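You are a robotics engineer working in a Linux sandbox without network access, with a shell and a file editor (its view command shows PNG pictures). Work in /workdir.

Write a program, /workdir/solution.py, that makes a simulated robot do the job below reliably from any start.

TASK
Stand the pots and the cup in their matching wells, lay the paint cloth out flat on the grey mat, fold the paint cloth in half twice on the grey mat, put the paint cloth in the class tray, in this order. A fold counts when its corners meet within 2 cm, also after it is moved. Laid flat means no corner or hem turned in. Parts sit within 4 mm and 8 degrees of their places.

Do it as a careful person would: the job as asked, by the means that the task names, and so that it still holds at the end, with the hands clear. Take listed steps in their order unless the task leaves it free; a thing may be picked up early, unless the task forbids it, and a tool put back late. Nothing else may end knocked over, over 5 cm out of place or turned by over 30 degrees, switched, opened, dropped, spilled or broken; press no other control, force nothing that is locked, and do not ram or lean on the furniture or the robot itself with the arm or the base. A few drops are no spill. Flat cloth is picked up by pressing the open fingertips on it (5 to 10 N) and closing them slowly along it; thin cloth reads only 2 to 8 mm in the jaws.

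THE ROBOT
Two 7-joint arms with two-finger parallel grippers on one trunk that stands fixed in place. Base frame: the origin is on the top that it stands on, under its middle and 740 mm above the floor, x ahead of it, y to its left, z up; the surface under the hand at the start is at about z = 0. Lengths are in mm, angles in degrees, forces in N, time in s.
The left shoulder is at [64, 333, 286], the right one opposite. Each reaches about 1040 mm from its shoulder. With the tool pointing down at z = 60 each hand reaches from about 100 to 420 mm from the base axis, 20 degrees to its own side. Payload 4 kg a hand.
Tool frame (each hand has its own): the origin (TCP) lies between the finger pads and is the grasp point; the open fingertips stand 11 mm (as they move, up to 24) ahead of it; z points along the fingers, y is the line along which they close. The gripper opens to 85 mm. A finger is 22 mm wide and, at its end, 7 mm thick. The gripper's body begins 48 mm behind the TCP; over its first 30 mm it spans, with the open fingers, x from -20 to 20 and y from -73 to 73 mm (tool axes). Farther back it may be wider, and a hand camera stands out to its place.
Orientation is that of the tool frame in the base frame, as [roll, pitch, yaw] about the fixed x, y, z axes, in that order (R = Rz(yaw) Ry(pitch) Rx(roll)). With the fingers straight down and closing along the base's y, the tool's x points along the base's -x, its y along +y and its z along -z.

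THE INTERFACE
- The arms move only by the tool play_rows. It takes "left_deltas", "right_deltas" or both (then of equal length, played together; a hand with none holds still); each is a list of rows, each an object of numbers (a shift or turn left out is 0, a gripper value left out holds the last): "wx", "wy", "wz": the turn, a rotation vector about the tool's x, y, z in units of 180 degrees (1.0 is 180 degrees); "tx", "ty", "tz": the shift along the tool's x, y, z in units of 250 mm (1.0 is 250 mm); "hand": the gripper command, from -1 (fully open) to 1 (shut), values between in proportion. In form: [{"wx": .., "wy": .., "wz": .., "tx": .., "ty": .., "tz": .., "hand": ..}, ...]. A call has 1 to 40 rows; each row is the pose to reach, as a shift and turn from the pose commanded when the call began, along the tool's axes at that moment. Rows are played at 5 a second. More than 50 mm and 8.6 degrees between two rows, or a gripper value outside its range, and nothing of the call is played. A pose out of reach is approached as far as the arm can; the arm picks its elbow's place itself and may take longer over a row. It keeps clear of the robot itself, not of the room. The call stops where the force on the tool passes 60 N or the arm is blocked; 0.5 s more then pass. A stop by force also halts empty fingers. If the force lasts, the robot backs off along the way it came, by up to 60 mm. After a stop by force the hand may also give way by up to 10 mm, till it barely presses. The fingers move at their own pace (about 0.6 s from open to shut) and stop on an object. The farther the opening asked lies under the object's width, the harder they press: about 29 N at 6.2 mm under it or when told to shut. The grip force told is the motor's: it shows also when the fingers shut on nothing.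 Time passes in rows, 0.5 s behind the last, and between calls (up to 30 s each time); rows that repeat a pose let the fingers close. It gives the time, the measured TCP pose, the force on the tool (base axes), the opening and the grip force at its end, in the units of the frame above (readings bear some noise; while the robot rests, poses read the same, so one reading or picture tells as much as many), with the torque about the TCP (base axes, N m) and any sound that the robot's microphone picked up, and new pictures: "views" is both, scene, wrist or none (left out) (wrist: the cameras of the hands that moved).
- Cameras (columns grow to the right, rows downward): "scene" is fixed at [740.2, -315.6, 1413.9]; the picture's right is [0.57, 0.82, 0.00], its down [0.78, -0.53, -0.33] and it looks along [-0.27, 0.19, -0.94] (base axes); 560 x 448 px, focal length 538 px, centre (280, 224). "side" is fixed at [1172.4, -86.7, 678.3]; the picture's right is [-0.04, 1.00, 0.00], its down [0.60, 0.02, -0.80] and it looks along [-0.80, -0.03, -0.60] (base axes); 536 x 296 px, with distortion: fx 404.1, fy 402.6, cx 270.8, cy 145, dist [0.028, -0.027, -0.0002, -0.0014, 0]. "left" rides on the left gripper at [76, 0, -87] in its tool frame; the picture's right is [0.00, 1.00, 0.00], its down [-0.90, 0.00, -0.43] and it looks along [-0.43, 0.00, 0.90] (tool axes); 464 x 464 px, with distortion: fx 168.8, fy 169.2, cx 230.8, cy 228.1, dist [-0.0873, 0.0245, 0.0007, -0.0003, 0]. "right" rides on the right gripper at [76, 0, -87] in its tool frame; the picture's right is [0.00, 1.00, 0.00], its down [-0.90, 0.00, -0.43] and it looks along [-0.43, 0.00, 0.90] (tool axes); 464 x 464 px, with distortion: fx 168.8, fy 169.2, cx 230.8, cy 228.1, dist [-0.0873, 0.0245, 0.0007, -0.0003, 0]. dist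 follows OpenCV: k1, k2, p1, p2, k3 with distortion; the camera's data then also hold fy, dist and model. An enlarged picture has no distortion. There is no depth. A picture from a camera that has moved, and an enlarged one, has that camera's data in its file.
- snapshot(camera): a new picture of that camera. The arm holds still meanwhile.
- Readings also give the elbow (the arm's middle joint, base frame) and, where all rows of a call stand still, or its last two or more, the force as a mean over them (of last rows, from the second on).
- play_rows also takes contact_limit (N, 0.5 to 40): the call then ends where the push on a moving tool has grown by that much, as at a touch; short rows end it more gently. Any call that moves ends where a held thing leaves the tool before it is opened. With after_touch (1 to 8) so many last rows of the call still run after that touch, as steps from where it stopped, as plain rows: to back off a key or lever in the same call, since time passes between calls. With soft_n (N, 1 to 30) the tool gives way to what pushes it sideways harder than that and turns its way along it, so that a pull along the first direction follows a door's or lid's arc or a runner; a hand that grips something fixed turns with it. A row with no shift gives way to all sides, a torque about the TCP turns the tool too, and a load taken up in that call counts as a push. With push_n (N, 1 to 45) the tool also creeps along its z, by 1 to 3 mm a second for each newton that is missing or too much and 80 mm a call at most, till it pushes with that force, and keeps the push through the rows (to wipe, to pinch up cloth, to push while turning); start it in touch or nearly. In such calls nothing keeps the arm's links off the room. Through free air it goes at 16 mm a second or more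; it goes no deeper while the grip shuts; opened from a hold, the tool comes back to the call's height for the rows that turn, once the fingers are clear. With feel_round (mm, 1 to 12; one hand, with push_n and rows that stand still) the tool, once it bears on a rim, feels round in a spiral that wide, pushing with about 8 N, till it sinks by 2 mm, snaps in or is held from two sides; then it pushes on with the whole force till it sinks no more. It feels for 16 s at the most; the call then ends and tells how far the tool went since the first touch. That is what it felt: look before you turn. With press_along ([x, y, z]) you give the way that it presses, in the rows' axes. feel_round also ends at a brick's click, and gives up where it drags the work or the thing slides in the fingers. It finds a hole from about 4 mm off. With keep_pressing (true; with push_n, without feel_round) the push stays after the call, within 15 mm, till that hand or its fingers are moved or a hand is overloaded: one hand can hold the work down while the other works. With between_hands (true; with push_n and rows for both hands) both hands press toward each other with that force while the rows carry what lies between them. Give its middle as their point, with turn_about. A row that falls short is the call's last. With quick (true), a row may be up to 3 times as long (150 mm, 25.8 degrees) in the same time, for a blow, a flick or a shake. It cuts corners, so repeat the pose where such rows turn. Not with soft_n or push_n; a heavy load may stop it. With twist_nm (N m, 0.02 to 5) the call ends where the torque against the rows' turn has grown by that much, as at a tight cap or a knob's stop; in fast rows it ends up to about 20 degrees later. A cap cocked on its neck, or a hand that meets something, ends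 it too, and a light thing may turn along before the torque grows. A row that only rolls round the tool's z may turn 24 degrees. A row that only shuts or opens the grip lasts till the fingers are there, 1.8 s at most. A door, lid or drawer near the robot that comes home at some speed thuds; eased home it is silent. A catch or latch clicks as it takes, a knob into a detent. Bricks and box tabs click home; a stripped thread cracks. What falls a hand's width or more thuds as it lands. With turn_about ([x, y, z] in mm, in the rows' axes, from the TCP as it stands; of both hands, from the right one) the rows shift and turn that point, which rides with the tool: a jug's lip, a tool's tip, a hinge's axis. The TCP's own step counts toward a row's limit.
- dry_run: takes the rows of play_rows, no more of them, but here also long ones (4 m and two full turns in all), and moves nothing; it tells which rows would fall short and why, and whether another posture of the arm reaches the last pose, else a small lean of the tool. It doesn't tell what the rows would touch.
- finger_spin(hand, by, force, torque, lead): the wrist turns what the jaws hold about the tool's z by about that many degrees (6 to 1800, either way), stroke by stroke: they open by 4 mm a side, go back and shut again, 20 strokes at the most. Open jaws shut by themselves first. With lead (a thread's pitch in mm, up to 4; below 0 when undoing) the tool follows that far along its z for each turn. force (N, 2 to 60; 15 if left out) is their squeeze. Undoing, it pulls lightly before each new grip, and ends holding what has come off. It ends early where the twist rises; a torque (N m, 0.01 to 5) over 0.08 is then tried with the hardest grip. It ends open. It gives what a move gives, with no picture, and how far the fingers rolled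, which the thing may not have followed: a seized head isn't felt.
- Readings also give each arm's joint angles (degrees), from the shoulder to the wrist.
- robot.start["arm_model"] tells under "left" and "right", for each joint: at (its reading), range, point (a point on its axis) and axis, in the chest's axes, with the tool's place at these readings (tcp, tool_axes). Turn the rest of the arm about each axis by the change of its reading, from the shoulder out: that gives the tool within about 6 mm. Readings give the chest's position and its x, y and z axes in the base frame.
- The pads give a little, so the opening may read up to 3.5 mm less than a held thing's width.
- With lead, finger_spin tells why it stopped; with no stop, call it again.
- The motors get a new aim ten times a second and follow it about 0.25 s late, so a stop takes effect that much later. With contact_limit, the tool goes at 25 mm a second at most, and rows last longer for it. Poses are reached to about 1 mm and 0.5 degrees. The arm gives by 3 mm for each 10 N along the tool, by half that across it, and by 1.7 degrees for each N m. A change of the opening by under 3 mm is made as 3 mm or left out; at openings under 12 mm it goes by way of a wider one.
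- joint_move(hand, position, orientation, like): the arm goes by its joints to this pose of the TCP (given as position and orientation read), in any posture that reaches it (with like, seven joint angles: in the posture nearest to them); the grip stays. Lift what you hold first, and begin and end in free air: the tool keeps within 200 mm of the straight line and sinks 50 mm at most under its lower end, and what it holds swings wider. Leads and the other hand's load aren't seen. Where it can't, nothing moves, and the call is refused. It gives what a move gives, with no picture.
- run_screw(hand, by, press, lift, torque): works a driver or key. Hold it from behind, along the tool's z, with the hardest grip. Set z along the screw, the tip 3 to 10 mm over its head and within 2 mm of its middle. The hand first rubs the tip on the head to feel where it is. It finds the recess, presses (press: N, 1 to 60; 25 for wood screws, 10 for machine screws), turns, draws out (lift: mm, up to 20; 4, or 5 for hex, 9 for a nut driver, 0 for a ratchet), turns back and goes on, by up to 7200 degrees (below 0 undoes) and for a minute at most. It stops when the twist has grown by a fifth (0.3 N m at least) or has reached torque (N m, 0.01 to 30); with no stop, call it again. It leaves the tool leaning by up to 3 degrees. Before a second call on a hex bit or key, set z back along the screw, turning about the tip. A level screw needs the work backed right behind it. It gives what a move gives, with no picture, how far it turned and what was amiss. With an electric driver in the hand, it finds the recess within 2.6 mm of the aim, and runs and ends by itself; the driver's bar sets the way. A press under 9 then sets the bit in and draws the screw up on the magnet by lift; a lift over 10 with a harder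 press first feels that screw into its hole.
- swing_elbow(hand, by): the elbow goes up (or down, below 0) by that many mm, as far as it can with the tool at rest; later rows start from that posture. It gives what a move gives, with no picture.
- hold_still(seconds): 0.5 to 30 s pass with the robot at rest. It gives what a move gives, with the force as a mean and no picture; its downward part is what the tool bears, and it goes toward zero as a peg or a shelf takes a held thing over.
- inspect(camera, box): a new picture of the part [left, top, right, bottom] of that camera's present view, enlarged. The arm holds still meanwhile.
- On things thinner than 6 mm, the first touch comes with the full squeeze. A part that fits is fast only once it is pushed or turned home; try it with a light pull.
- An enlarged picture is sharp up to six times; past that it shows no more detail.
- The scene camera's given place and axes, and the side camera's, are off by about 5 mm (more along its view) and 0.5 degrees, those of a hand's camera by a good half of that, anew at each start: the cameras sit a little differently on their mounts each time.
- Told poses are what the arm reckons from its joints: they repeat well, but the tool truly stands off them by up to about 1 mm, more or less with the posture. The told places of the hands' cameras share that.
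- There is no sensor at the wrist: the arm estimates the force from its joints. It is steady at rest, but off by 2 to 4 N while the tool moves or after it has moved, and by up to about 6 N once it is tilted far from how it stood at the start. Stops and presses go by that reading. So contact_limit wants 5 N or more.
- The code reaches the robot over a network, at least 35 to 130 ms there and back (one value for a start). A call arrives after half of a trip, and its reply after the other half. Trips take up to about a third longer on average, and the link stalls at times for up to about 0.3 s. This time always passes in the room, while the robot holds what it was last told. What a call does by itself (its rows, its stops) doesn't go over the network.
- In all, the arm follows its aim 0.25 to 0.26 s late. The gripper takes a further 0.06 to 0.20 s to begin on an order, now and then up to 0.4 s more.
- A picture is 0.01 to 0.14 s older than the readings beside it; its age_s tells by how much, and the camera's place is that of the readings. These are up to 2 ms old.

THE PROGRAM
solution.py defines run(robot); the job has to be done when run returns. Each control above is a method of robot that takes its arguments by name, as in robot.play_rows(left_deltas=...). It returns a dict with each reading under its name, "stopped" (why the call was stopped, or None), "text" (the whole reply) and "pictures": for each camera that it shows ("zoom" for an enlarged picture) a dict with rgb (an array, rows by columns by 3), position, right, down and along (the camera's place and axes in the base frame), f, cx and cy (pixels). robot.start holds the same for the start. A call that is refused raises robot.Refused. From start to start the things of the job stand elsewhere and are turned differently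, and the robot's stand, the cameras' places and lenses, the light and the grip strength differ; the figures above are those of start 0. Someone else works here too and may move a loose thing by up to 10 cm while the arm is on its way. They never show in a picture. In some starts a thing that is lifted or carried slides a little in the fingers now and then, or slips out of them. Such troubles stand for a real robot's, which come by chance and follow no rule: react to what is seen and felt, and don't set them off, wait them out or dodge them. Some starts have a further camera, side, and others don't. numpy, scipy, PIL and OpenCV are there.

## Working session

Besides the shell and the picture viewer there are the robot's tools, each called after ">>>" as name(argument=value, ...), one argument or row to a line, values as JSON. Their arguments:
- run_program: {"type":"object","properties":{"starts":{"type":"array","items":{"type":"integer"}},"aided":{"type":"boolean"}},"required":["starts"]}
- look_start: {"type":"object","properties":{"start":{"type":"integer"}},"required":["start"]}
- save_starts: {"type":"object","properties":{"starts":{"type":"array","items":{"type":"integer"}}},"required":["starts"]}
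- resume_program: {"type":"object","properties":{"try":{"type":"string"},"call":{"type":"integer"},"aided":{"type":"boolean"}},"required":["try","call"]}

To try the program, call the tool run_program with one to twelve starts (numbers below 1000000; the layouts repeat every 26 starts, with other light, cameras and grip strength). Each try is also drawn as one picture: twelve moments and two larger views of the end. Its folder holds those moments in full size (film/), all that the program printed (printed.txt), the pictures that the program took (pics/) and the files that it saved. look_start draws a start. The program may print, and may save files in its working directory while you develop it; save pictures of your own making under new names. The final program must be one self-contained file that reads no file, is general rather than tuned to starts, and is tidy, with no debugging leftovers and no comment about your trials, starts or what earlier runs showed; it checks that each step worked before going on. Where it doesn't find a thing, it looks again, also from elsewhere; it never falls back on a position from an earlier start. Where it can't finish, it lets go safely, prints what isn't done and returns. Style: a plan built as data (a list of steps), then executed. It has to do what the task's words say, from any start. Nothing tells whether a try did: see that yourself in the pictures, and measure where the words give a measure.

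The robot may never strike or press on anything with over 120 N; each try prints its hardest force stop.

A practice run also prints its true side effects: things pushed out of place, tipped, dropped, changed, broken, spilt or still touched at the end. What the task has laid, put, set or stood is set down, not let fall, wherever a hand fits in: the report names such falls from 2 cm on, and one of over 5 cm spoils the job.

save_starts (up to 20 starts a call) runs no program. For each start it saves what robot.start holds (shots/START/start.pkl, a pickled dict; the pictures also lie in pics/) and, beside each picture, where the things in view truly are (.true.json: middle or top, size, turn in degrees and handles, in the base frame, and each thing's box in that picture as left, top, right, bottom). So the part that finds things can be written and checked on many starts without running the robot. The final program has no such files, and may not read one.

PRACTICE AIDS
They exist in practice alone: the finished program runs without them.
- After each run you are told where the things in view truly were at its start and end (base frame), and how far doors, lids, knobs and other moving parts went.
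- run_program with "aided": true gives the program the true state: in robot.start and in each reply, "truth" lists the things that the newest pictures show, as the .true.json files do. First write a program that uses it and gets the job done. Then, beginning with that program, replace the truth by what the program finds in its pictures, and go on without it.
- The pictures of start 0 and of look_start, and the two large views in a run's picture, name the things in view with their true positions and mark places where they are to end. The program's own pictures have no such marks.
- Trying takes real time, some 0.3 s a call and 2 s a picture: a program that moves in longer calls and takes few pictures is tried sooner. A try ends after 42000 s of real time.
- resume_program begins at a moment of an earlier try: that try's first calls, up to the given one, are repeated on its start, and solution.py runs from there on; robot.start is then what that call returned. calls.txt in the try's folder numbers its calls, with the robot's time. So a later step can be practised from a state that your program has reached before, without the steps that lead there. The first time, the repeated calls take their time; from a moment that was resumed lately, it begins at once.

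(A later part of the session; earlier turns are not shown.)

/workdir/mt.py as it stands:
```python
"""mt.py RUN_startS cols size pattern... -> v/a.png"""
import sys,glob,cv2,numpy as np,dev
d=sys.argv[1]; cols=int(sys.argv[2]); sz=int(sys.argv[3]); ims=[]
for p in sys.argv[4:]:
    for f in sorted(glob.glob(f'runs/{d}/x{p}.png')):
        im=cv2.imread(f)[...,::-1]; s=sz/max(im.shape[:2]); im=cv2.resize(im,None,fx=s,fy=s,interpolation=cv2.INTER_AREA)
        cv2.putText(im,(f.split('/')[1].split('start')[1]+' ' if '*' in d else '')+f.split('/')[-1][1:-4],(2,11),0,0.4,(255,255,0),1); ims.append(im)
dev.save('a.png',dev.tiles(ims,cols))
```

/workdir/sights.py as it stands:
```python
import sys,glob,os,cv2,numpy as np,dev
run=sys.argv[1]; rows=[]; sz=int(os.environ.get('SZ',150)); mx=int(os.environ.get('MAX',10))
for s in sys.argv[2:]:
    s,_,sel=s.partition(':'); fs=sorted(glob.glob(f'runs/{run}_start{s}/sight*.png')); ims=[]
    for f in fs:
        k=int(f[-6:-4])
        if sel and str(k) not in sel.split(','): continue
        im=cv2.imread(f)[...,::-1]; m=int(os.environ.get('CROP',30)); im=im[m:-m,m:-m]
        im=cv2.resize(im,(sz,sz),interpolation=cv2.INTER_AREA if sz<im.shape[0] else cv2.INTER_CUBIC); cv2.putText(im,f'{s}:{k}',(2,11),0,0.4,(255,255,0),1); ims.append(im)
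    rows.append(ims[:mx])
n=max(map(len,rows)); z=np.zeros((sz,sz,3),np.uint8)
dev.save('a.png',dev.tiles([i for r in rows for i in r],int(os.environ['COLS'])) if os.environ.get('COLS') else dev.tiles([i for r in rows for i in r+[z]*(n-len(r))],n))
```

```bash
cd /workdir
for s in 6 7 4 20 1; do echo "== $s side:$(ls runs/034_start$s/pics | grep -c side)"; grep -m1 "^MAT" runs/034_start$s/log.txt; grep -m2 -i "mount\|tray" runs/034_start$s/log.txt | cut -c1-200; grep -m1 -B2 "^FLAT" runs/034_start$s/log.txt | cut -c1-200; done; grep -n "" runs/034_start6/calls.txt | awk '$2>270 && $2<290' | cut -d: -f2 | tr '\n' ';'
```

```text
== 6 side:2
MAT Mat(centre=array([411., 172.]), far=np.float64(661.0), edge=np.float64(702.0))
tray [ 496.75 -312.22] -0.2 ['black', 'blue', 'red', 'yellow', 'white'] [ 0.08 -3.25 -1.7  -0.22 -0.14  0.03] 0.42392248295624313
DONE find the tray and its wells 20.4
     .elbow t=279.1 R1598 l:[399.9,539.7,330.9] F[-1,3,1] g85.2 q[-31,12,1,88,0,80,62] 
SIGHT 6 right 279.1 ('[[632,337,5],[637,-53,1],[363,-54,6],[359,332,1]]', 1.0) [(1, 4, 1, 1.0, 1.0), (0, 5, -1, 1.0, 1.0), (2, 2, -1, 0.98, 1.0), (3, 7, 1, 0.98, 1.0)]
FLAT 279.1 1.0
== 7 side:2
MAT Mat(centre=array([408., 121.]), far=np.float64(658.0), edge=np.float64(699.0))
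tray [ 495.09 -363.38] 0.02 ['black', 'blue', 'red', 'yellow', 'white'] [ 2.46 -0.27 -1.82  0.19 -0.11 -0.04] 0.4092243762333112
DONE find the tray and its wells 20.8
     . t=291.6 R1677 l:[399.8,538.3,331.7] F[0,-4,0] g85.2 q[-5,13,34,89,-7,80,70] r:[437.5,25.8,421.9] F[-1,0,0] g85.2 q[36,32,-17,44,9,106,-5] right left
SIGHT 6 right 291.6 ('[[634,280,3],[637,-110,2],[361,-113,1],[362,277,1]]', 0.99) [(0, 1, -1, 0.99, 1.0), (3, 6, 1, 0.99, 1.0), (2, 3, -1, 0.98, 1.0), (1, 3, 1, 0.97, 1.0)]
FLAT 291.6 0.99
== 4 side:2
MAT Mat(centre=array([411., 172.]), far=np.float64(661.0), edge=np.float64(699.0))
tray [ 495.55 -314.03] -0.08 ['black', 'blue', 'red', 'yellow', 'white'] [-2.87  1.15 -0.02 -0.26  0.18  0.16] 0.3105693315003748
DONE find the tray and its wells 21.1
     . t=309.3 R2149 r:[456.5,73.4,410.6] F[1,-1,0] g85.0 q[36,30,-20,49,11,92,-6] l:[400.7,540.6,329.5] F[-1,1,0] g85.3 q[2,14,45,89,-10,80,73] right left
SIGHT 6 right 309.3 ('[[641,311,1],[639,-81,1],[362,-79,2],[375,301,28]]', 0.99) [(0, 1, -1, 1.0, 1.0), (2, 1, -1, 0.99, 1.0), (3, 13, 1, 0.98, 1.0), (1, 4, 1, 0.93, 1.0)]
FLAT 309.3 0.99
== 20 side:2
MAT Mat(centre=array([408., 172.]), far=np.float64(658.0), edge=np.float64(699.0))
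tray [ 493.43 -310.56] 0.44 ['black', 'blue', 'red', 'yellow', 'white'] [ 1.83  1.66 -3.7  -0.01  0.14  0.05] 0.21269410996706029
DONE find the tray and its wells 20.9
     . t=323.3 R2008 r:[452.4,85.3,411.6] F[2,0,0] g84.7 q[37,31,-22,48,13,93,-7] l:[401.6,539.2,329.7] F[-1,-2,0] g85.1 q[-23,12,11,88,-3,80,65] right left
SIGHT 7 right 323.3 ('[[364,325,1],[361,-69,1],[636,-72,1],[643,321,1]]', 1.0) [(0, 2, 1, 1.0, 1.0), (1, 3, -1, 1.0, 1.0), (3, 5, -1, 1.0, 1.0), (2, 1, 1, 0.99, 1.0)]
FLAT 323.3 1.0
== 1 side:2
MAT Mat(centre=array([408., 172.]), far=np.float64(658.0), edge=np.float64(699.0))
tray [ 494.72 -313.02] -0.04 ['black', 'blue', 'red', 'yellow', 'white'] [ 3.19 -0.69 -4.22  0.15 -0.15 -0.08] 0.3596990467256376
DONE find the tray and its wells 20.9
     . t=329.6 R2129 r:[452.1,76.9,410.0] F[2,2,-1] g84.8 q[37,30,-21,49,12,92,-6] l:[399.9,539.7,329.7] F[0,-1,-1] g84.8 q[4,15,47,89,-11,81,73] right left
SIGHT 7 right 329.6 ('[[358,323,2],[364,-70,8],[639,-67,1],[632,324,1]]', 1.0) [(2, 3, 1, 1.0, 1.0), (3, 1, -1, 1.0, 1.0), (1, 3, -1, 0.97, 1.0), (0, 1, 1, 0.97, 1.0)]
FLAT 329.6 1.0
119 270.8 s play_rows;120 270.9 s inspect;121 275.2 s play_rows;122 275.9 s play_rows;123 279.1 s joint_move;124 280.0 s dry_run;125 285.7 s play_rows;126 287.9 s play_rows;
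```

```bash
cd /workdir && SZ=420 CROP=50 python3 sights.py 034 6:6 7:6,8; sed -n '/^class Tray/,/^def /p' src/c_rigid.py src/d_pots.py | head -50; sed -n '/def check_tray/,/^    def [a-z]/p' src/d_pots.py
```

```text
class Tray:
    """The class tray. Its own axes: u from the wells to the open part, v along the wells."""

    TOP, FLOOR = 20.0, 6.0
    DOTS = np.array([(-68.0, -51.8 + 38.0 * k) for k in range(5)])
    POT_WELLS = DOTS - (24.0, 0.0)
    CUP_WELL = np.array([-90.0, -93.4])
    BAY, BAY_SIZE = np.array([27.0, 0.0]), np.array([174.0, 234.0])

    def __init__(self, centre, yaw, paints):
        self.centre, self.yaw, self.paints = np.array(centre, float), float(yaw), list(paints)

    @property
    def axes(self):
        return np.array([along(self.yaw), along(self.yaw + 90)])

    def place(self, uv):
        return self.centre + np.asarray(uv, float) @ self.axes

    def local(self, xy):
        return (np.asarray(xy, float)[..., :2] - self.centre) @ self.axes.T

    def holds(self, xy, margin=0.0):
        """Whether these places all lie in the tray's open part."""
        return bool((np.abs(self.local(xy) - self.BAY) < self.BAY_SIZE / 2 + margin).all())

    def well(self, vessel):
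        return self.place(self.CUP_WELL if vessel is CUP else self.POT_WELLS[self.paints.index(vessel.paint)])

    def dots(self):
        return np.column_stack([self.place(self.DOTS), np.full(5, self.TOP)])


def find_tray(views):
    def check_tray(self):
        """Looks where the tray is now, and returns that view."""
        yaw = self.tray.yaw + (90 if self.rig.pose("right").yaw < 180 else 270)
        for height in (200, 380, 200):
            view, dots = self.look_at_tray(yaw, height, 55)
            if len(dots) >= 3 and height < 300:
                tray = fit_tray(self.tray, [(view, dots)], False)[0]
                log("  tray check", len(dots), (tray.dots() - self.tray.dots())[[0, 4], :2].round(1).tolist())  #D
                if np.abs(tray.dots() - self.tray.dots()).max() > 0.8:
                    self.tray = tray
                break
        return view

    def tray_stays(self):
```

View /workdir/v/a.png

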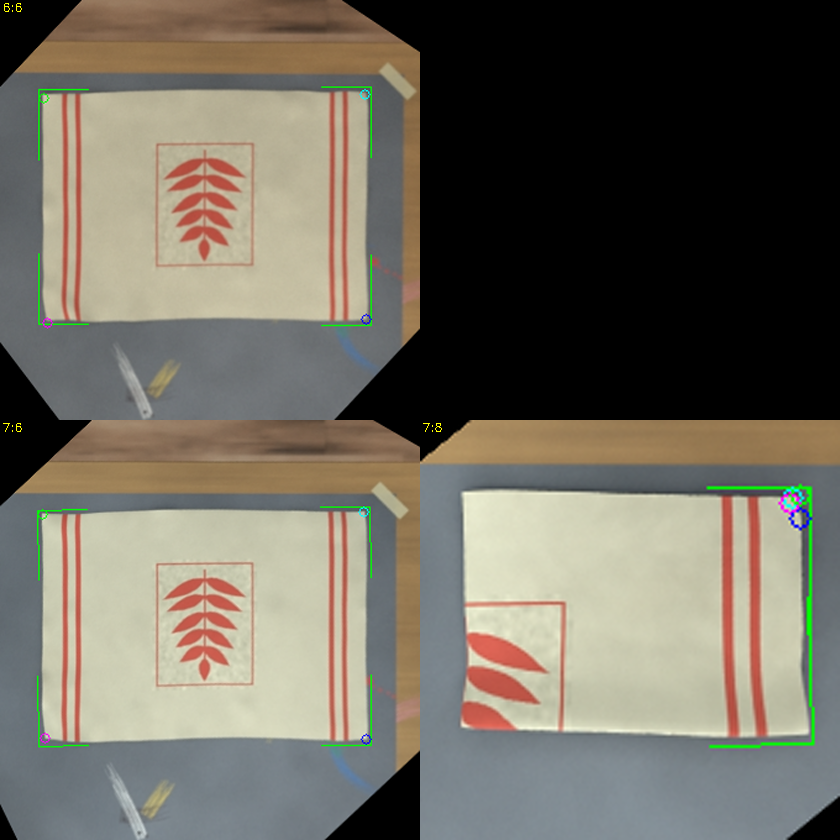

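```bash
cd /workdir && wc -l src/*.py && cat build.sh && cat src/g_hands.py
```

```text
   263 src/a_motion.py
   121 src/b_camera.py
   244 src/c_rigid.py
   453 src/d_pots.py
    18 src/e1.py
    46 src/e10.py
   135 src/e11.py
    19 src/e12.py
    36 src/e13.py
    73 src/e14.py
    19 src/e15.py
    26 src/e16.py
    18 src/e17.py
    69 src/e18.py
    14 src/e2.py
    15 src/e3.py
     8 src/e4.py
   102 src/e5.py
    68 src/e6.py
   105 src/e7.py
    79 src/e8.py
   130 src/e9.py
   214 src/f_sight.py
   296 src/g_hands.py
   426 src/g_work.py
    58 src/h_plan.py
    61 src/x_base.py
    46 src/x_dev.py
    43 src/x_exp.py
    63 src/x_lab.py
  3268 total
#!/bin/sh
cd /workdir/src && cat a_motion.py b_camera.py c_rigid.py d_pots.py $(ls f_*.py g_*.py 2>/dev/null) x_dev.py $([ $1 = h_plan ] || echo x_exp.py) $1.py > ../solution.py && cd .. && python3 -c "import solution"


TIP = tip_ahead(0)
RIDGE_RAISE = 15.0
Pinch = collections.namedtuple("Pinch", "xy across force gap scoops waits", defaults=(8.0, 50.0, False, False))
Move = collections.namedtuple("Move", "cost pinches paths note", defaults=(None,))
Plan = collections.namedtuple("Plan", "cost poses ways move")


class Mishap(Exception):
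    """Something that went wrong with the cloth and is put right by starting afresh."""


class NoWay(Mishap):
    """A move that the arms can't make."""


def tip_pose(point, yaw, lean):
    pose = Pose((0, 0, 0), yaw, lean)
    return pose.but(p=point - TIP * pose.axes[:, 2])


def tip_of(pose):
    return pose.p + TIP * pose.axes[:, 2]


def pressed(pose, gap, depth):
    """The pose with the fingertips, at this opening, that much lower than the shut ones were."""
    return pose.shifted((TIP - tip_ahead(gap)) * pose.axes[:, 2] - depth * UP)


def easy(hand, pose):
    """Whether the arm reaches the pose with room to move on in any direction."""
    joints, spare = posture(hand, pose)
    return spare > 9 and joints[3] > 34


def eased(hand, point, yaw, apart=(0.0, 0.0)):
    """The pose with the fingertips at a point that leans as little as the arm's joints allow, or None.

    An upright upper arm lets the elbow wander, so that is worth some more lean."""
    outward, found = unit(point[:2] - SHOULDER[hand][:2]), None
    for lean in sorted(range(-72, 49, 6), key=abs):
        pose = tip_pose(point, yaw, apart + lean * outward)
        if found and abs(lean) > norm(found.lean - apart) + 20:
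            break
        if easy(hand, pose):
            if posture(hand, pose)[0][1] > 5:
                return pose
            found = found or pose
    return found


def raised(hand, pose, height=110.0):
    """The pose with the fingertips lifted to at least this height."""
    tip = tip_of(pose)
    return pose if tip[2] > height else eased(hand, at(tip, height), pose.yaw, pose.lean) or pose.but(z=height + TIP)


def leans_apart(points):
    """How each of two hands that work close together leans away from the other."""
    if len(points) < 2:
        return {hand: np.zeros(2) for hand in points}
    between = (points["left"][:2] - points["right"][:2])
    lean = unit(between) * np.clip((230 - norm(between)) / 6, 0, 20)
    return {"left": lean, "right": -lean}


def follow(starts, paths):
    """Each hand's poses along its path of (fingertip point, turn since the start), or None."""
    ways = {hand: [] for hand in paths}
    for stage in zip(*paths.values()):
        aparts = leans_apart({hand: point for hand, (point, _) in zip(paths, stage)})
        for hand, (point, turn) in zip(paths, stage):
            ways[hand].append(eased(hand, point, starts[hand].yaw + turn, aparts[hand]))
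            if ways[hand][-1] is None:
                return None
    return ways


def camera_over(hand, place, height, aside=(0.0, 0.0)):
    """Poses in which the hand's camera looks down on a place, from that far to the side of it."""
    outward = unit(place - SHOULDER[hand][:2])
    slant = unit(aside) * math.degrees(math.atan2(norm(aside), height))
    options = []
    for lean, turn, beyond in itertools.product(range(-40, 31, 10), (180, 130, 230, 90, 270), range(-210, 141, 70)):
        pose = Pose((0, 0, 0), heading(outward) + turn, slant + lean * outward)
        pose = pose.but(p=at(place + aside + beyond * outward, height) - pose.axes @ CAMERA_ON_TOOL)
        if easy(hand, pose):
            upright = max(10 - posture(hand, pose)[0][1], 0)
            options.append((3 * abs(lean) + 0.2 * abs(turn - 180) + abs(beyond) + 20 * upright, pose))
    return [pose for _, pose in sorted(options, key=lambda option: option[0])]


class ClothHands:
    """Pinches cloth with one hand or both, carries it and lets it go."""

    def __init__(self, rig):
        self.rig = rig
        self.held = set()
        self.pinning = set()
        self.posts = ROBOT_POSTS
        self.tray = None

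    def tip(self, hand):
        return tip_of(self.rig.pose(hand))

    def approach(self, goals):
        """Ways through the air to these poses; a hand that is neither sent nor busy goes out of the way."""
        ways = {}
        for hand in set(HANDS) - self.held - self.pinning:
            here, goal = self.rig.pose(hand), goals.get(hand, PARK[hand])
            if hand in goals or norm(here.p - goal.p) > 30:
                lifted = raised(hand, here)
                ways[hand] = [lifted] + swing(hand, lifted, raised(hand, goal)) + [goal]
        count = max(map(len, ways.values()), default=0)
        return {hand: way[:-1] + way[-1:] * (count + 1 - len(way)) for hand, way in ways.items()}

    def go(self, ways, **options):
        """Moves along the ways; a stop, or cloth that has left the fingers, is a mishap."""
        stopped = ways and self.rig.move(ways, **options)
        lost = {hand for hand in self.held if self.rig.gap(hand) < 0.35}
        self.held -= lost
        if lost or stopped:
            raise Mishap(f"the cloth left the {lost.pop()} hand" if lost else stopped)

    def hover(self, hand, place, height):
        """Brings the hand's camera over a place, clear of the other hand."""
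        self.reset_elbows()
        keeper, aside = self.rig.pose(other(hand)), np.zeros(2)
        if other(hand) in self.held:
            aside = unit(place - keeper.p[:2]) * max(230 - norm(place - keeper.p[:2]), 0)
        for pose in camera_over(hand, place, height, aside):
            if other(hand) not in self.held or room_between(pose, keeper) > 50:
                return self.go(self.approach({hand: pose}), gap=FULL_GAP, rest=1, views="wrist")
        raise NoWay("no hand can look at the cloth")

    def look(self, hand, place, radius):
        self.hover(hand, place, 60 + 1.55 * radius)
        view = self.rig.zoom(hand, place, radius)
        self.reset_elbows()
        return view

    def reset_elbows(self, limit=50):
        """A free arm whose elbow has wandered far to the side goes out of the way and takes it up again."""
        for hand in set(HANDS) - self.held:
            if abs(self.rig.now[hand + "_joint angles"][2]) > limit:
                self.go(self.approach({hand: PARK[hand]}))
                self.rig.reset_elbow(hand, PARK[hand], limit)

    def pinch_pose(self, hand, pinch, yaw, apart):
        """The pose in which both fingertips bear alike, or None. In a scoop, the rear one stands beside the cloth."""
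        least, ground = apart @ along(yaw), Tray.FLOOR * self.tray.holds(pinch.xy)
        for tilt in sorted(range(-48, 49, 6), key=lambda tilt: abs(tilt - least)):
            point = at(pinch.xy, ground + 11 * abs(math.sin(math.radians(tilt))) + 2 * pinch.scoops)
            pose = wound(hand, tip_pose(point, yaw, tilt * along(yaw) - 6 * pinch.scoops * along(pinch.across)))
            if easy(hand, pose) and clearance(pose, pinch.gap, self.posts) > 8:
                return pose
        return None

    def plan(self, moves):
        """The easiest of these moves that the robot can play, if need be with its elbows set right."""
        moves = sorted(moves, key=lambda move: move.cost)
        plan = self.easiest(moves, 0)
        if moves and not plan:
            self.reset_elbows(12)
            plan = self.easiest(moves, 150)
        if not plan:
            raise NoWay("the hands found no way to take the cloth")
        return plan

    def easiest(self, moves, leeway):
        plans = []
        for move in moves:
            if len(plans) >= 6 and move.cost > sorted(plan.cost for plan in plans)[2] + leeway:
                break
            places = {hand: move.pinches[hand].xy if hand in move.pinches else self.tip(hand) for hand in move.paths}
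            for sides in itertools.product((-90, 90), repeat=len(move.pinches)):
                poses = {hand: self.pinch_pose(hand, pinch, pinch.across + side, leans_apart(places)[hand])
                         for (hand, pinch), side in zip(move.pinches.items(), sides)}
                starts = {hand: poses.get(hand, self.rig.pose(hand)) for hand in move.paths}
                ways = None if None in poses.values() else follow(starts, move.paths)
                if ways:
                    strain = self.strain({hand: [starts[hand]] + ways[hand] for hand in ways})
                    plans.append(Plan(move.cost + strain, poses, ways, move))
        failed = collections.Counter()
        for plan in sorted(plans, key=lambda plan: plan.cost):
            start = tuple((hand, *pose.p.round(), round(pose.yaw)) for hand, pose in plan.poses.items())
            if plan.cost < 1000 and failed[start] < (3 if start else 12) and failed.total() < 12:
                log("  plan", len(plans), round(plan.cost), round(plan.move.cost), plan.move.note, {h: (round(p.yaw), p.lean.round().tolist()) for h, p in plan.poses.items()})  #D
                if self.playable(plan):
                    return plan
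                failed[start] += 1
        return None

    def playable(self, plan):
        before = self.approach({hand: pose.shifted(45 * UP) for hand, pose in plan.poses.items()})
        counts = [max(map(len, part.values()), default=0) for part in (before, plan.ways)]
        whole = {}
        for hand in {*before, *plan.ways}:
            way = before.get(hand, [self.rig.pose(hand)] * counts[0]) or [self.rig.pose(hand)]
            way = way + [plan.poses.get(hand, way[-1])]
            whole[hand] = way + plan.ways.get(hand, way[-1:] * counts[1])
        count = min(map(len, whole.values()))
        return self.rig.reachable({hand: way[-count:] for hand, way in whole.items()})

    def strain(self, ways):
        """What speaks against these ways: leans, far turns of the wrists, and hands or arms in each other's way."""
        cost = 0.0
        for hand, way in ways.items():
            cost += norm(way[0].lean) + np.mean([norm(pose.lean) for pose in way]) + norm(way[-1].lean)
            cost += 0.05 * abs(way[0].yaw - self.rig.pose(hand).yaw)
            cost += 0.3 * max(max(-pose.p[1] * np.sign(SHOULDER[hand][1]) + 0.3 * pose.p[2] for pose in way) - 300, 0)
            cost += 0.3 * max(max(abs(pose.yaw - azimuth(hand, pose) - 180) for pose in way) - 120, 0)
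        if len(ways) == 2:
            pairs = list(zip(ways["left"], ways["right"]))
            cost += 0.5 * max(max(right.p[1] - left.p[1] + 40 for left, right in pairs), 0)
            room = min(room_between(*pair) for pair in pairs)
            cost += max(50 - room, 0) + 1000 * (room < 8)
        return cost

    def pinch(self, plan):
        """Makes the planned pinches; one that waits takes the ridge that the other hand has raised."""
        pinches = plan.move.pinches
        wide = max(pinch.gap for pinch in pinches.values())
        self.go(self.approach({hand: pose.shifted(45 * UP) for hand, pose in plan.poses.items()}), gap=wide)
        first = {hand: pose for hand, pose in plan.poses.items() if not pinches[hand].waits}
        self.close(first, pinches, wide)
        if len(first) < len(pinches):
            self.go({hand: pose.shifted(RIDGE_RAISE * UP) for hand, pose in first.items()}, speed=60)
            self.close({hand: pose for hand, pose in plan.poses.items() if hand not in first}, pinches, wide)

    def close(self, poses, pinches, wide):
        """Presses the open fingertips on the cloth and closes them along it. In a scoop, the front one stands still."""
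        rig, tracks = self.rig, {}
        stopped = rig.play({hand: [(pressed(pose, wide, depth), wide) for depth in (-25, -12, -6, -2, 1, 2, 2, 2)]
                            for hand, pose in poses.items()}, pressing=True)
        if stopped:
            raise Mishap(stopped)
        for hand, pose in poses.items():
            pinch = pinches[hand]
            depth = 2 + np.clip(0.6 * (pinch.force - rig.now[hand + "_ft_force"][2]), -1, 8)
            log("   press", hand, rig.now[hand + "_ft_force"][2], round(depth, 1))  #D
            creep = at(along(pinch.across), 0) * pinch.scoops / 2
            tracks[hand] = [(pressed(pose, gap, depth).shifted(creep * (wide - max(gap, 8))), gap)
                            for gap in (wide, wide, *np.linspace(wide, 13, round(wide / 7))[1:], 0, 0)]
        self.held |= set(tracks)
        stopped = rig.play(tracks, pressing=True)
        log("PINCH", wide, {h: (rig.gap(h), round(rig.now[h + "_ft_force"][2])) for h in tracks})  #D
        if stopped:
            raise Mishap(stopped)
        self.go({})

    def carry(self, plan, first, last=None, **options):
        self.go({hand: way[first:last] for hand, way in plan.ways.items()}, **options)

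    def stretch(self, limit):
        """Moves the hands apart till the cloth between them is taut; returns their distance."""
        between = self.tip("left") - self.tip("right")
        step = unit(between) * max(limit - norm(between), 2) / 2
        self.rig.move({hand: self.rig.pose(hand).shifted(sign * step) for hand, sign in zip(HANDS, (1, -1))},
                      speed=25, contact_limit=6)
        self.go({})
        return norm(self.tip("left") - self.tip("right"))

    def release(self, hands, forward=(0.0, 0.0), wide=45):
        """Opens the fingers and tips the pleat over to the front."""
        self.held -= set(hands)
        steps = [(0, 0, 20), (0, 1, wide), (0, 2, wide), (8, 8, wide), (14, 25, wide), (14, 60, wide)]
        self.rig.play({hand: [(self.rig.pose(hand).shifted(at(np.multiply(forward, away), up)), gap)
                              for away, up, gap in steps] for hand in hands})

    def pin(self, hand, place, shift):
        """Presses the shut fingertips on the cloth; returns the way along which they can draw it by this shift."""
        path = [(at(place + share * shift, 0), 0) for share in (0, 0.5, 1)]
        starts = [wound(hand, Pose(at(place, TIP), self.rig.pose(hand).yaw + turn)) for turn in (0, 40, -40, 90, -90)]
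        for ways in filter(None, (follow({hand: start}, {hand: path}) for start in starts)):
            way = [pose.shifted((np.abs(pose.axes[2, :2]) @ (11, 7) - 1.8) * UP) for pose in ways[hand]]
            self.go(self.approach({hand: way[0].shifted(12 * UP)}), gap=0)
            self.go({hand: way[0]}, speed=25, pressing=True)
            self.pinning.add(hand)
            return way[1:]
        raise NoWay("the hands found no way to draw the cloth")

    def draw(self, ways):
        """Draws the pinned cloth along the table and lifts the fingertips off it."""
        self.go(ways, speed=70, rest=1, pressing=True)
        self.pinning.clear()
        self.go({hand: [way[-1].shifted(up * UP) for up in (10, 50)] for hand, way in ways.items()})


def room_between(left, right):
    """The least room between the two hands."""
    balls = hand_balls(50)
    centres = [pose.p + balls[:, :3] @ pose.axes.T for pose in (left, right)]
    return float((np.linalg.norm(centres[0][:, None] - centres[1], axis=2) - balls[:, 3:] - balls[:, 3]).min())
```

```bash
cd /workdir && cat src/g_work.py
```

```text
HEM_INSET, RIDGE_INSET, PLEAT = 15.0, 44.0, 22.0
OVERHANG, MAT_MARGIN = 10.0, 28.0
OUTWARD = {"left": np.array([0.0, 1.0]), "right": np.array([0.0, -1.0])}
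AHEAD = np.array([1.0, 0.0])
KITE_HANG, WIDEST_SPAN = 425.0, 440.0
ONE_LAYER = 3.4
SCOOP_DEPTH = 41.0
SLACK = (16.0, 11.0)

Span = collections.namedtuple("Span", "bias length limit")
SPANS = {"long": Span(0.0, LONG - 2 * HEM_INSET, LONG - 5), "short": Span(90.0, SHORT - 2 * HEM_INSET, SHORT - 5),
         "long or diagonal": Span(10.0, 360.0, WIDEST_SPAN), "short or more": Span(90.0, 250.0, WIDEST_SPAN)}
Fold = collections.namedtuple("Fold", "width length insets force gap doubled")
FIRST_FOLD = Fold(LONG, SHORT, (14, 14), 8.0, 50.0, False)
SECOND_FOLD = Fold(SHORT, LONG / 2, (14, 18), 12.0, 82.0, True)


def corner_pinch(corner, span=SPANS["long"]):
    """A pinch at a corner that makes a pleat along one of its hems and keeps off its very tip."""
    if not corner.side:
        return Pinch(corner.place(RIDGE_INSET + 4, 0), corner.course)
    if span.bias < 45:
        return Pinch(corner.place(HEM_INSET, RIDGE_INSET), corner.course + 90)
    return Pinch(corner.place(RIDGE_INSET, HEM_INSET), corner.course)


class ClothWork:
    """Lays the cloth flat, folds it twice and puts it in the tray.

    The table's far edge serves as a smoother: a corner that hangs over it and is drawn back can't turn in."""

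    def __init__(self, rig, pots):
        self.rig, self.pots, self.hands = rig, pots, ClothHands(rig)
        self.mat = None
        self.place = None
        self.laid = None
        self.depth = SHORT
        self.missed = []
        self.grips = {}
        self.repairs = 0
        self.sighted = None
        self.quad = None

    def note_tray(self):
        self.hands.tray, self.hands.posts = self.pots.tray, np.vstack([ROBOT_POSTS, self.pots.posts(None)[2:]])

    def find_mat(self):
        self.place = self.pots.cloth[:, :2].mean(axis=0)
        self.note_tray()
        rough = find_mat(self.rig.view("scene"))
        centre = rough.centre if rough else np.array([400.0, 100.0])
        for hand, shift in (("right", (140, -40)), ("right", (200, -150)), ("left", (140, 40))):
            self.hands.hover(hand, centre + shift, 400)
            self.mat = find_mat(self.rig.view(hand))
            log("MAT", self.mat)  #D
            if self.mat and self.mat.edge:
                return
        raise Trouble("the grey mat and the table's edge weren't found")

    @property
    def middle(self):
        """The y on the mat at which both hands work best."""
        return float(np.clip(0, self.mat.centre[1] - 45, self.mat.centre[1] + 45))

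    def on_mat(self, quad):
        return bool((np.abs(quad - self.mat.centre) < MAT_SIZE / 2).all())

    def on_table(self, xy):
        """Whether both fingers of a pinch at this place find the table under them."""
        return xy[0] < self.mat.edge - 35 and xy[1] > self.pots.tray.centre[1] - 90

    def sight(self, hand, place, radius, height=1.0):
        sight = ClothSight(self.hands.look(hand, place, radius), place, radius + 40, height)
        report(self, sight, hand)  #D
        return sight

    def find_cloth(self, radius=290.0, height=1.0):
        """A sight of the whole cloth: where it was left, or else anywhere on the table."""
        for place in np.array([self.place, self.mat.centre, (280, -330), (480, -330), (300, 330), (230, 0)], float):
            sight = self.sight("right" if place[1] < 300 else "left", place, radius, height)
            if sight.centre is not None and (sight.cut_off or norm(sight.centre - place) > 0.4 * radius):
                sight = self.sight("right" if sight.centre[1] < 300 else "left", sight.centre, radius, height)
            if sight.centre is not None:
                self.place = sight.centre
                return sight
        raise Trouble("the cloth wasn't found")

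    def doubt(self, corner):
        """What speaks against pinching at a corner."""
        return 200 * (1 - corner.sure) + 70 * sum(norm(corner.xy - xy) < 30 for xy in self.missed[1:])

    def take(self, plan, corners):
        """Pinches as planned and notes how each corner sits in its hand, and how good a hold that is."""
        for hand, corner in corners.items():
            self.grips[hand] = corner._replace(course=corner.course - plan.poses[hand].yaw)
            self.missed.append(corner.xy)
        self.hands.pinch(plan)
        self.missed, self.laid = [], None
        for hand in self.hands.held:
            flaw = 0.3 * (self.rig.gap(hand) > ONE_LAYER) if hand in corners else 0.15
            self.grips[hand] = self.grips[hand]._replace(score=self.grips[hand].score - flaw)

    def in_hand(self, hand):
        """The corner that a hand holds, as it is turned now."""
        grip = self.grips[hand]
        return grip._replace(xy=self.hands.tip(hand)[:2], course=grip.course + self.rig.pose(hand).yaw)

    @property
    def keeper(self):
        """The hand with the better hold."""
        return max(self.hands.held, key=lambda hand: self.grips[hand].score)

    def trail_moves(self, hand, corner, pinches, start, cost=0.0):
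        """Moves that let the cloth hang by one corner beyond the table's edge and trail it onto the mat."""
        side = OUTWARD[hand][1]
        lane = self.middle + 50 if hand == "right" else max(-50, self.mat.centre[1] - 170)
        twists = (0,) if pinches else (0, 50, -50, 100, -100, 160, -160)
        for veer, pull, lap, twist in itertools.product((20, 10, 0), (0, 110, 220, 330), (-360, 0, 360), twists):
            way = along(180 - side * veer)
            brink = np.array([self.mat.edge + 80, lane])
            end = brink + way * (375 + (brink[0] - self.mat.far + 10) / -way[0])
            turn = wrap(heading(-way) - corner.side * 30 - corner.course) + lap + twist
            middle = np.array([self.mat.centre[0], brink[1]])
            high = KITE_HANG + 65
            trail = [at(middle, high), at(brink, high), at(brink, 150), at((brink + end) / 2, 150), at(end, 150)]
            over = start[:2] + pull * unit(middle - start[:2])
            path = [(at(start, start[2] + 40), 0), (at(start[:2] + (over - start[:2]) / 3, max(start[2] + 40, 220)), 0),
                    (at(over, high), turn / 3)] + [(point, turn) for point in trail]
            if abs(turn) < 270:
                effort = 0.4 * (20 - veer) + 0.03 * pull + 0.08 * abs(turn) + 0.5 * abs(twist)
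                yield Move(cost + effort, pinches, {hand: path}, (corner, way))

    def trail(self, plan):
        self.hands.carry(plan, 0, 1, speed=100)
        self.hands.carry(plan, 1, 5, rest=2)
        self.hands.carry(plan, 5, speed=160)
        (hand,) = plan.ways
        self.place = self.hands.tip(hand)[:2] - 240 * plan.move.note[1]
        self.laid = "trailed"

    def take_corner(self, sight):
        """Trails the cloth by an open corner, or else by what sticks out most, so that a far corner comes to lie open."""
        moves = []
        for corner, span, hand in itertools.product(sight.corners[:3] + sight.tips()[:5], ("long", "short"), HANDS):
            pinch = corner_pinch(corner, SPANS[span])
            if (corner.side or span == "long") and self.on_table(pinch.xy):
                cost = self.doubt(corner) + 40 * (span == "short")
                moves += self.trail_moves(hand, corner, {hand: pinch}, at(pinch.xy, 0), cost)
        plan = self.hands.plan(moves)
        self.take(plan, {hand: plan.move.note[0] for hand in plan.poses})
        self.trail(plan)

    def trail_again(self):
        """Lets the cloth hang from the better hold alone and trails it onto the mat."""
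        keeper = self.keeper
        if other(keeper) in self.hands.held:
            self.hands.release([other(keeper)])
        self.hands.go(self.hands.approach({}))
        self.trail(self.hands.plan(self.trail_moves(keeper, self.in_hand(keeper), {}, self.hands.tip(keeper))))

    def drape(self, span, end, low=12.0):
        """Each hand's points that sweep cloth, held taut over this span, over the mat as far as x = end."""
        hang = 345.0 if span < 300 else 226.0 if span < 390 else 200.0
        sweep = [(1.25 * hang + 60, hang + 22), (1.05 * hang, hang - 3), (0.7 * hang, 0.88 * hang),
                 (0.35 * hang, 0.62 * hang), (0.13 * hang, 0.3 * hang), (0, low)]
        return {hand: [at((max(end - back, 260), self.middle) + OUTWARD[hand] * span / 2, z) for back, z in sweep]
                for hand in HANDS}

    def spread_moves(self, corners, kind, cost):
        """Moves that pinch these corners and hold the cloth up between both hands."""
        span = SPANS[kind]
        pinches = {hand: corner_pinch(corner, span) for hand, corner in corners.items()}
        if not all(self.on_table(pinch.xy) for pinch in pinches.values()):
            return
        grips = {hand: corners.get(hand) or self.in_hand(hand) for hand in HANDS}
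        starts = {hand: at(pinches[hand].xy, 0) if hand in pinches else self.hands.tip(hand) for hand in HANDS}
        near = min(norm(starts["left"] - starts["right"]) - 10, span.length - 25)
        drape = self.drape(span.length, self.mat.edge + OVERHANG)
        twists = [(0,) if hand in pinches and grips[hand].side else (0, 35, -35, 70, -70) for hand in HANDS]
        for laps, twist in itertools.product(itertools.product((0, -360, 360), repeat=2), itertools.product(*twists)):
            turns = {hand: wrap(heading(-OUTWARD[hand]) - grips[hand].side * span.bias - grips[hand].course) + lap + by
                     for hand, lap, by in zip(HANDS, laps, twist)}
            if max(map(abs, turns.values())) < 200:
                paths = {}
                for hand, start in starts.items():
                    high = at((400, self.middle) + OUTWARD[hand] * near / 2, 400 if span.bias > 45 else 340)
                    paths[hand] = [(at(start, max(start[2], 35)), 0), (at((start + high) / 2, high[2] - 80), turns[hand] / 2)]
                    paths[hand] += [(point, turns[hand]) for point in [high] + drape[hand]]
                effort = 0.2 * sum(map(abs, turns.values())) + 1.5 * sum(map(abs, twist))
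                yield Move(cost + effort, pinches, paths, (corners, kind))

    def spread(self, moves):
        """Holds the cloth taut between both hands and lays it down; the hand with the better hold keeps it.

        A hem is laid over the table's edge. Anything else would slide off there, and is laid on the mat."""
        plan = self.hands.plan(moves)
        corners, kind = plan.move.note
        self.take(plan, corners)
        self.hands.carry(plan, 0, 1, speed=100)
        self.hands.carry(plan, 1, 3, speed=170, rest=1)
        span = self.hands.stretch(SPANS[kind].limit) - 8
        log("SPAN", kind, round(span + 8), {h: round(self.grips[h].score, 2) for h in HANDS}); peek(self, "hang")  #D
        hem = all(self.grips[hand].side for hand in HANDS) and min(abs(span + 24 - side) for side in (LONG, SHORT)) < 13
        if not hem and span < 300:
            return self.trail_again()
        end = self.mat.edge + OVERHANG if hem else self.mat.far - 45
        paths = {hand: [(point, 0) for point in points] for hand, points in self.drape(span, end, 12 if hem else 35).items()}
        ways = follow({hand: self.rig.pose(hand) for hand in HANDS}, paths)
        if not ways:
            raise NoWay("the hands found no way to lay the cloth down")
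        self.hands.go({hand: way[:1] for hand, way in ways.items()}, speed=140, rest=2)
        self.hands.go({hand: way[1:] for hand, way in ways.items()}, speed=130)
        peek(self, "edge")  #D
        self.depth = LONG if span < 300 else SHORT
        self.place = np.array([end - self.depth / 2 + 25, self.middle])
        self.hands.release([other(self.keeper)], AHEAD, 60)
        self.laid = "over the edge" if hem else "on the mat"

    def take_hem(self, sight):
        """Spreads the cloth by a hem that lies open from end to end; tells whether there was one.

        A corner that is turned in is taken along to the table's edge, with either face down in turn."""
        moves = []
        for first, second, length in sight.hems():
            for left, right in ((first, second), (second, first)):
                flips = wrap(heading(sight.centre - left.xy) - heading(right.xy - left.xy)) > 0
                cost = 200 * (2 - left.score - right.score) + 20 * (length == SHORT) + 10 * flips
                if sight.frame:
                    cost += 300 * (min(left.tip, right.tip) > 0.85) + 150 * (flips != self.repairs % 2)
                kind = "long" if length == LONG else "short"
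                moves += self.spread_moves({"left": left, "right": right}, kind, cost)
        self.repairs += bool(sight.frame)
        try:
            self.spread(moves)
        except NoWay:
            if self.hands.held:
                raise
            return False
        return True

    def take_next(self):
        """While one hand keeps its hold, the other takes the far corner of a trail, or of doubled cloth the side
        corner that sticks out most: that one lies on top."""
        keeper, trailed = self.keeper, self.laid == "trailed"
        hand, held = other(keeper), self.hands.tip(keeper)[:2]
        sight = self.sight(hand, self.place, 190 if trailed else 250)
        if self.laid == "over the edge" and sight.share > 0.6:
            return self.draw_back(sight)
        if self.laid == "on the mat" and (sight.share > 0.78 or any(sight.hems())):
            return self.hands.release([keeper], AHEAD, 60)
        corners = [corner for corner in sight.corners + sight.tips()
                   if corner.xy[0] < self.mat.edge - 12 and norm(corner_pinch(corner).xy - held) > 150]
        merits = [4 * norm(held - corner.xy) if trailed else -1.5 * corner.xy[0] for corner in corners]
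        moves = []
        for corner, merit in zip(corners, merits):
            short = not trailed and corner.side * wrap(heading(held - corner.xy) - corner.course) > 55
            cost = self.doubt(corner) + max(max(merits) - merit - 100 * trailed, 0)
            moves += self.spread_moves({hand: corner}, "short or more" if short else "long or diagonal", cost)
        return self.spread(moves)

    def draw_back(self, sight):
        """Pins the cloth's near side, lets its held side hang over the table's edge, and draws it onto the mat."""
        keeper, places, ways = self.keeper, sight.places(28), {}
        near = self.mat.far - MAT_MARGIN - self.depth
        for hand in (other(keeper), keeper):
            pin = places[np.argmax(places @ (0.6 * OUTWARD[hand] - AHEAD))] + (6, 0) - 14 * OUTWARD[hand]
            if hand == keeper:
                self.hands.release([keeper], AHEAD, 60)
            ways[hand] = self.hands.pin(hand, pin, min(near + 34 - pin[0], -90) * AHEAD)
        peek(self, "over")  #D
        self.hands.draw(ways)
        self.place = np.array([near + self.depth / 2, sight.centre[1]])

    def free_idle_hands(self):
        """Lifts the hands that hold nothing off the table."""
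        self.hands.held = {hand for hand in self.hands.held if self.rig.gap(hand) > 0.35}
        self.hands.pinning.clear()
        low = [hand for hand in HANDS if hand not in self.hands.held and self.hands.tip(hand)[2] < 60]
        if low:
            self.hands.release(low)

    def let_go(self):
        """Sets down on the mat whatever the hands still hold."""
        self.free_idle_hands()
        tips = {hand: self.hands.tip(hand) for hand in self.hands.held}
        if tips:
            aside = self.hands.approach({})
            if aside:
                self.rig.move(aside)
            middle = np.mean(list(tips.values()), axis=0)
            self.place = np.array([self.mat.centre[0] + 20, self.middle])
            high = KITE_HANG if len(tips) == 1 else 260
            stages = [at(middle, max(middle[2], high)), at(self.place + (90, 0), high), at(self.place - (110, 0), 15)]
            ways = follow({hand: self.rig.pose(hand) for hand in tips},
                          {hand: [(stage + at(tip - middle, 0), 0) for stage in stages] for hand, tip in tips.items()})
            self.rig.move(ways or {hand: self.rig.pose(hand).but(z=60) for hand in tips}, speed=150)
            self.hands.release(list(tips))

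    def withdraw(self):
        """Lets go of the cloth and takes both hands out of the way."""
        self.let_go()
        aside = self.hands.approach({})
        if aside:
            self.rig.move(aside)

    def is_flat(self):
        self.sighted = self.find_cloth()
        self.quad = np.array([corner.xy for corner in self.sighted.frame])
        return self.sighted.lies_flat() and self.on_mat(self.quad)

    def lay_flat(self):
        """Works the cloth from hold to hold till it is seen to lie flat on the mat."""
        mishaps = 0
        for _ in range(V["rounds"]):
            try:
                if not self.hands.held:
                    if self.is_flat():
                        log("FLAT", self.rig.now["t"], self.rig.open)  #D
                        return
                    if not self.take_hem(self.sighted):
                        self.take_corner(self.sighted)
                    mishaps = 0
                elif self.laid:
                    self.take_next()
                    mishaps = 0
                else:
                    self.trail_again()
            except Mishap as mishap:
                log("MISHAP", mishap)  #D
                self.free_idle_hands()
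                mishaps += 1
                if mishaps > 1 or isinstance(mishap, NoWay):
                    self.laid = None
                if mishaps > 2:
                    self.let_go()
                    mishaps = 0
        raise Trouble("the cloth wouldn't lie flat")

    def fold(self, fold):
        """Pinches the middle of the cloth's first and third side, lifts it so that it hangs doubled beyond the
        table's edge, and draws it onto the mat."""
        ends = (self.quad[[0, 2]] + self.quad[[1, 3]]) / 2
        across = heading(self.quad[1] + self.quad[2] - self.quad[0] - self.quad[3])
        line = unit(ends[1] - ends[0])
        pinches = [Pinch(ends[0] + fold.insets[0] * line, across, fold.force, fold.gap),
                   Pinch(ends[1] - fold.insets[1] * line, across, fold.force, fold.gap, waits=fold.doubled)]
        middle, hang = ends.mean(axis=0), (fold.width - fold.gap) / 2 + 3
        brink, ridge = self.mat.edge + 40, self.mat.far - MAT_MARGIN - hang
        points = [np.array([x, self.middle, z]) for x, z in ((middle[0], hang + 35), (brink, hang + 35), (brink, 35),
                                                             (ridge + 45, 25), (ridge, 4))]
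        moves = []
        for order in (HANDS, HANDS[::-1]):
            turn = wrap(heading(OUTWARD[order[1]]) - heading(line))
            paths = {}
            for hand, pinch in zip(order, pinches):
                offset = pinch.xy - middle
                turned = [at(norm(offset) * along(heading(offset) + share * turn), 0) for share in (0.25, 0.5, 0.75, 1)]
                paths[hand] = [(at(pinch.xy, 30), 0), (at(pinch.xy, hang + 35), 0)]
                paths[hand] += [(at(middle, hang + 35) + by, turn * (k + 1) / 4) for k, by in enumerate(turned[:3])]
                paths[hand] += [(point + turned[3], turn) for point in points]
            if abs(turn) < 120:
                moves.append(Move(0.2 * abs(turn), dict(zip(order, pinches)), paths))
        plan = self.hands.plan(moves)
        self.hands.pinch(plan)
        self.hands.carry(plan, 0, 1, speed=80)
        self.hands.carry(plan, 1, 7, speed=130, rest=1)
        peek(self, "foldhang")  #D
        self.hands.carry(plan, 7, speed=100)
        peek(self, "foldlaid")  #D
        self.place = np.array([self.mat.far - MAT_MARGIN - fold.width / 4, self.middle])

    def shows_fold(self, fold, height):
        """Looks at the folded cloth and notes its outline, beginning with the side that faces the robot.
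        Tells whether that is so near to the half of what was folded that the layers' corners must meet."""
        sight = self.find_cloth(0.55 * fold.length + 50, height)
        quad = sight.outline()
        self.quad = min((np.roll(quad, k, axis=0) for k in range(4)), key=lambda quad: quad[:2, 0].sum())
        excess = sides_of(self.quad) - [fold.length, fold.width / 2] * 2
        filled = sight.share * LONG * SHORT / cv2.contourArea(self.quad.astype(np.float32))
        log("FOLDED excess", excess.round(1), round(sight.share, 3), round(filled, 3), "TRUE", mismatch(self.rig))  #D
        return bool((excess < SLACK * 2).all()) and excess.min() > -12 and abs(filled - 1) < 0.05

    def fold_once(self):
        self.fold(FIRST_FOLD)
        self.hands.release(HANDS, -AHEAD)

    def is_folded_once(self):
        return self.shows_fold(FIRST_FOLD, 2) and self.on_mat(self.quad)

    def fold_twice(self):
        self.fold(SECOND_FOLD)
        self.hands.release(HANDS, wide=44)

    def is_folded_twice(self):
        return self.shows_fold(SECOND_FOLD, 4) and self.on_mat(self.quad)

    def put_in_tray(self):
        """Scoops up the last fold with both hands and draws the cloth over the tray's far wall into the tray."""
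        self.pots.check_tray()
        self.note_tray()
        tray, spine = self.pots.tray, self.quad[:2][np.argsort(-self.quad[:2, 1])]
        line = unit(spine[0] - spine[1])
        inward, half = along(heading(line) - 90), norm(spine[0] - spine[1]) / 2 - 18
        hang, turn = SHORT / 2 - SCOOP_DEPTH, wrap(tray.yaw - heading(inward))
        stages = [(137, hang + 55), (137, hang + 7), (102, hang + 5), (122 - hang, 30), (97 - hang, 13)]
        pinches, paths = {}, {}
        for hand in HANDS:
            v = OUTWARD[hand][1] * half
            xy = spine.mean(axis=0) + v * line + SCOOP_DEPTH * inward
            pinches[hand] = Pinch(xy - 21 * inward, heading(inward), force=10.0, gap=50.0, scoops=True)
            lift = ((0, 30), (0.6 * hang, 0.8 * hang), (hang, hang + 55))
            paths[hand] = [(at(xy + ahead * inward, z), 0) for ahead, z in lift]
            paths[hand] += [(at(tray.place((u, v)), z), turn) for u, z in stages]
        plan = self.hands.plan([Move(0, pinches, paths)])
        self.hands.pinch(plan)
        self.hands.carry(plan, 0, 1, speed=80)
        self.hands.carry(plan, 1, 4, speed=130, rest=2)
        peek(self, "trayhang")  #D
        self.hands.carry(plan, 4, speed=80)
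        self.hands.release(HANDS, -0.5 * along(tray.yaw), 36)
        self.place = tray.place(Tray.BAY)

    def is_in_tray(self):
        return self.shows_fold(SECOND_FOLD, Tray.FLOOR + 4) and self.pots.tray.holds(self.quad, 6)
```

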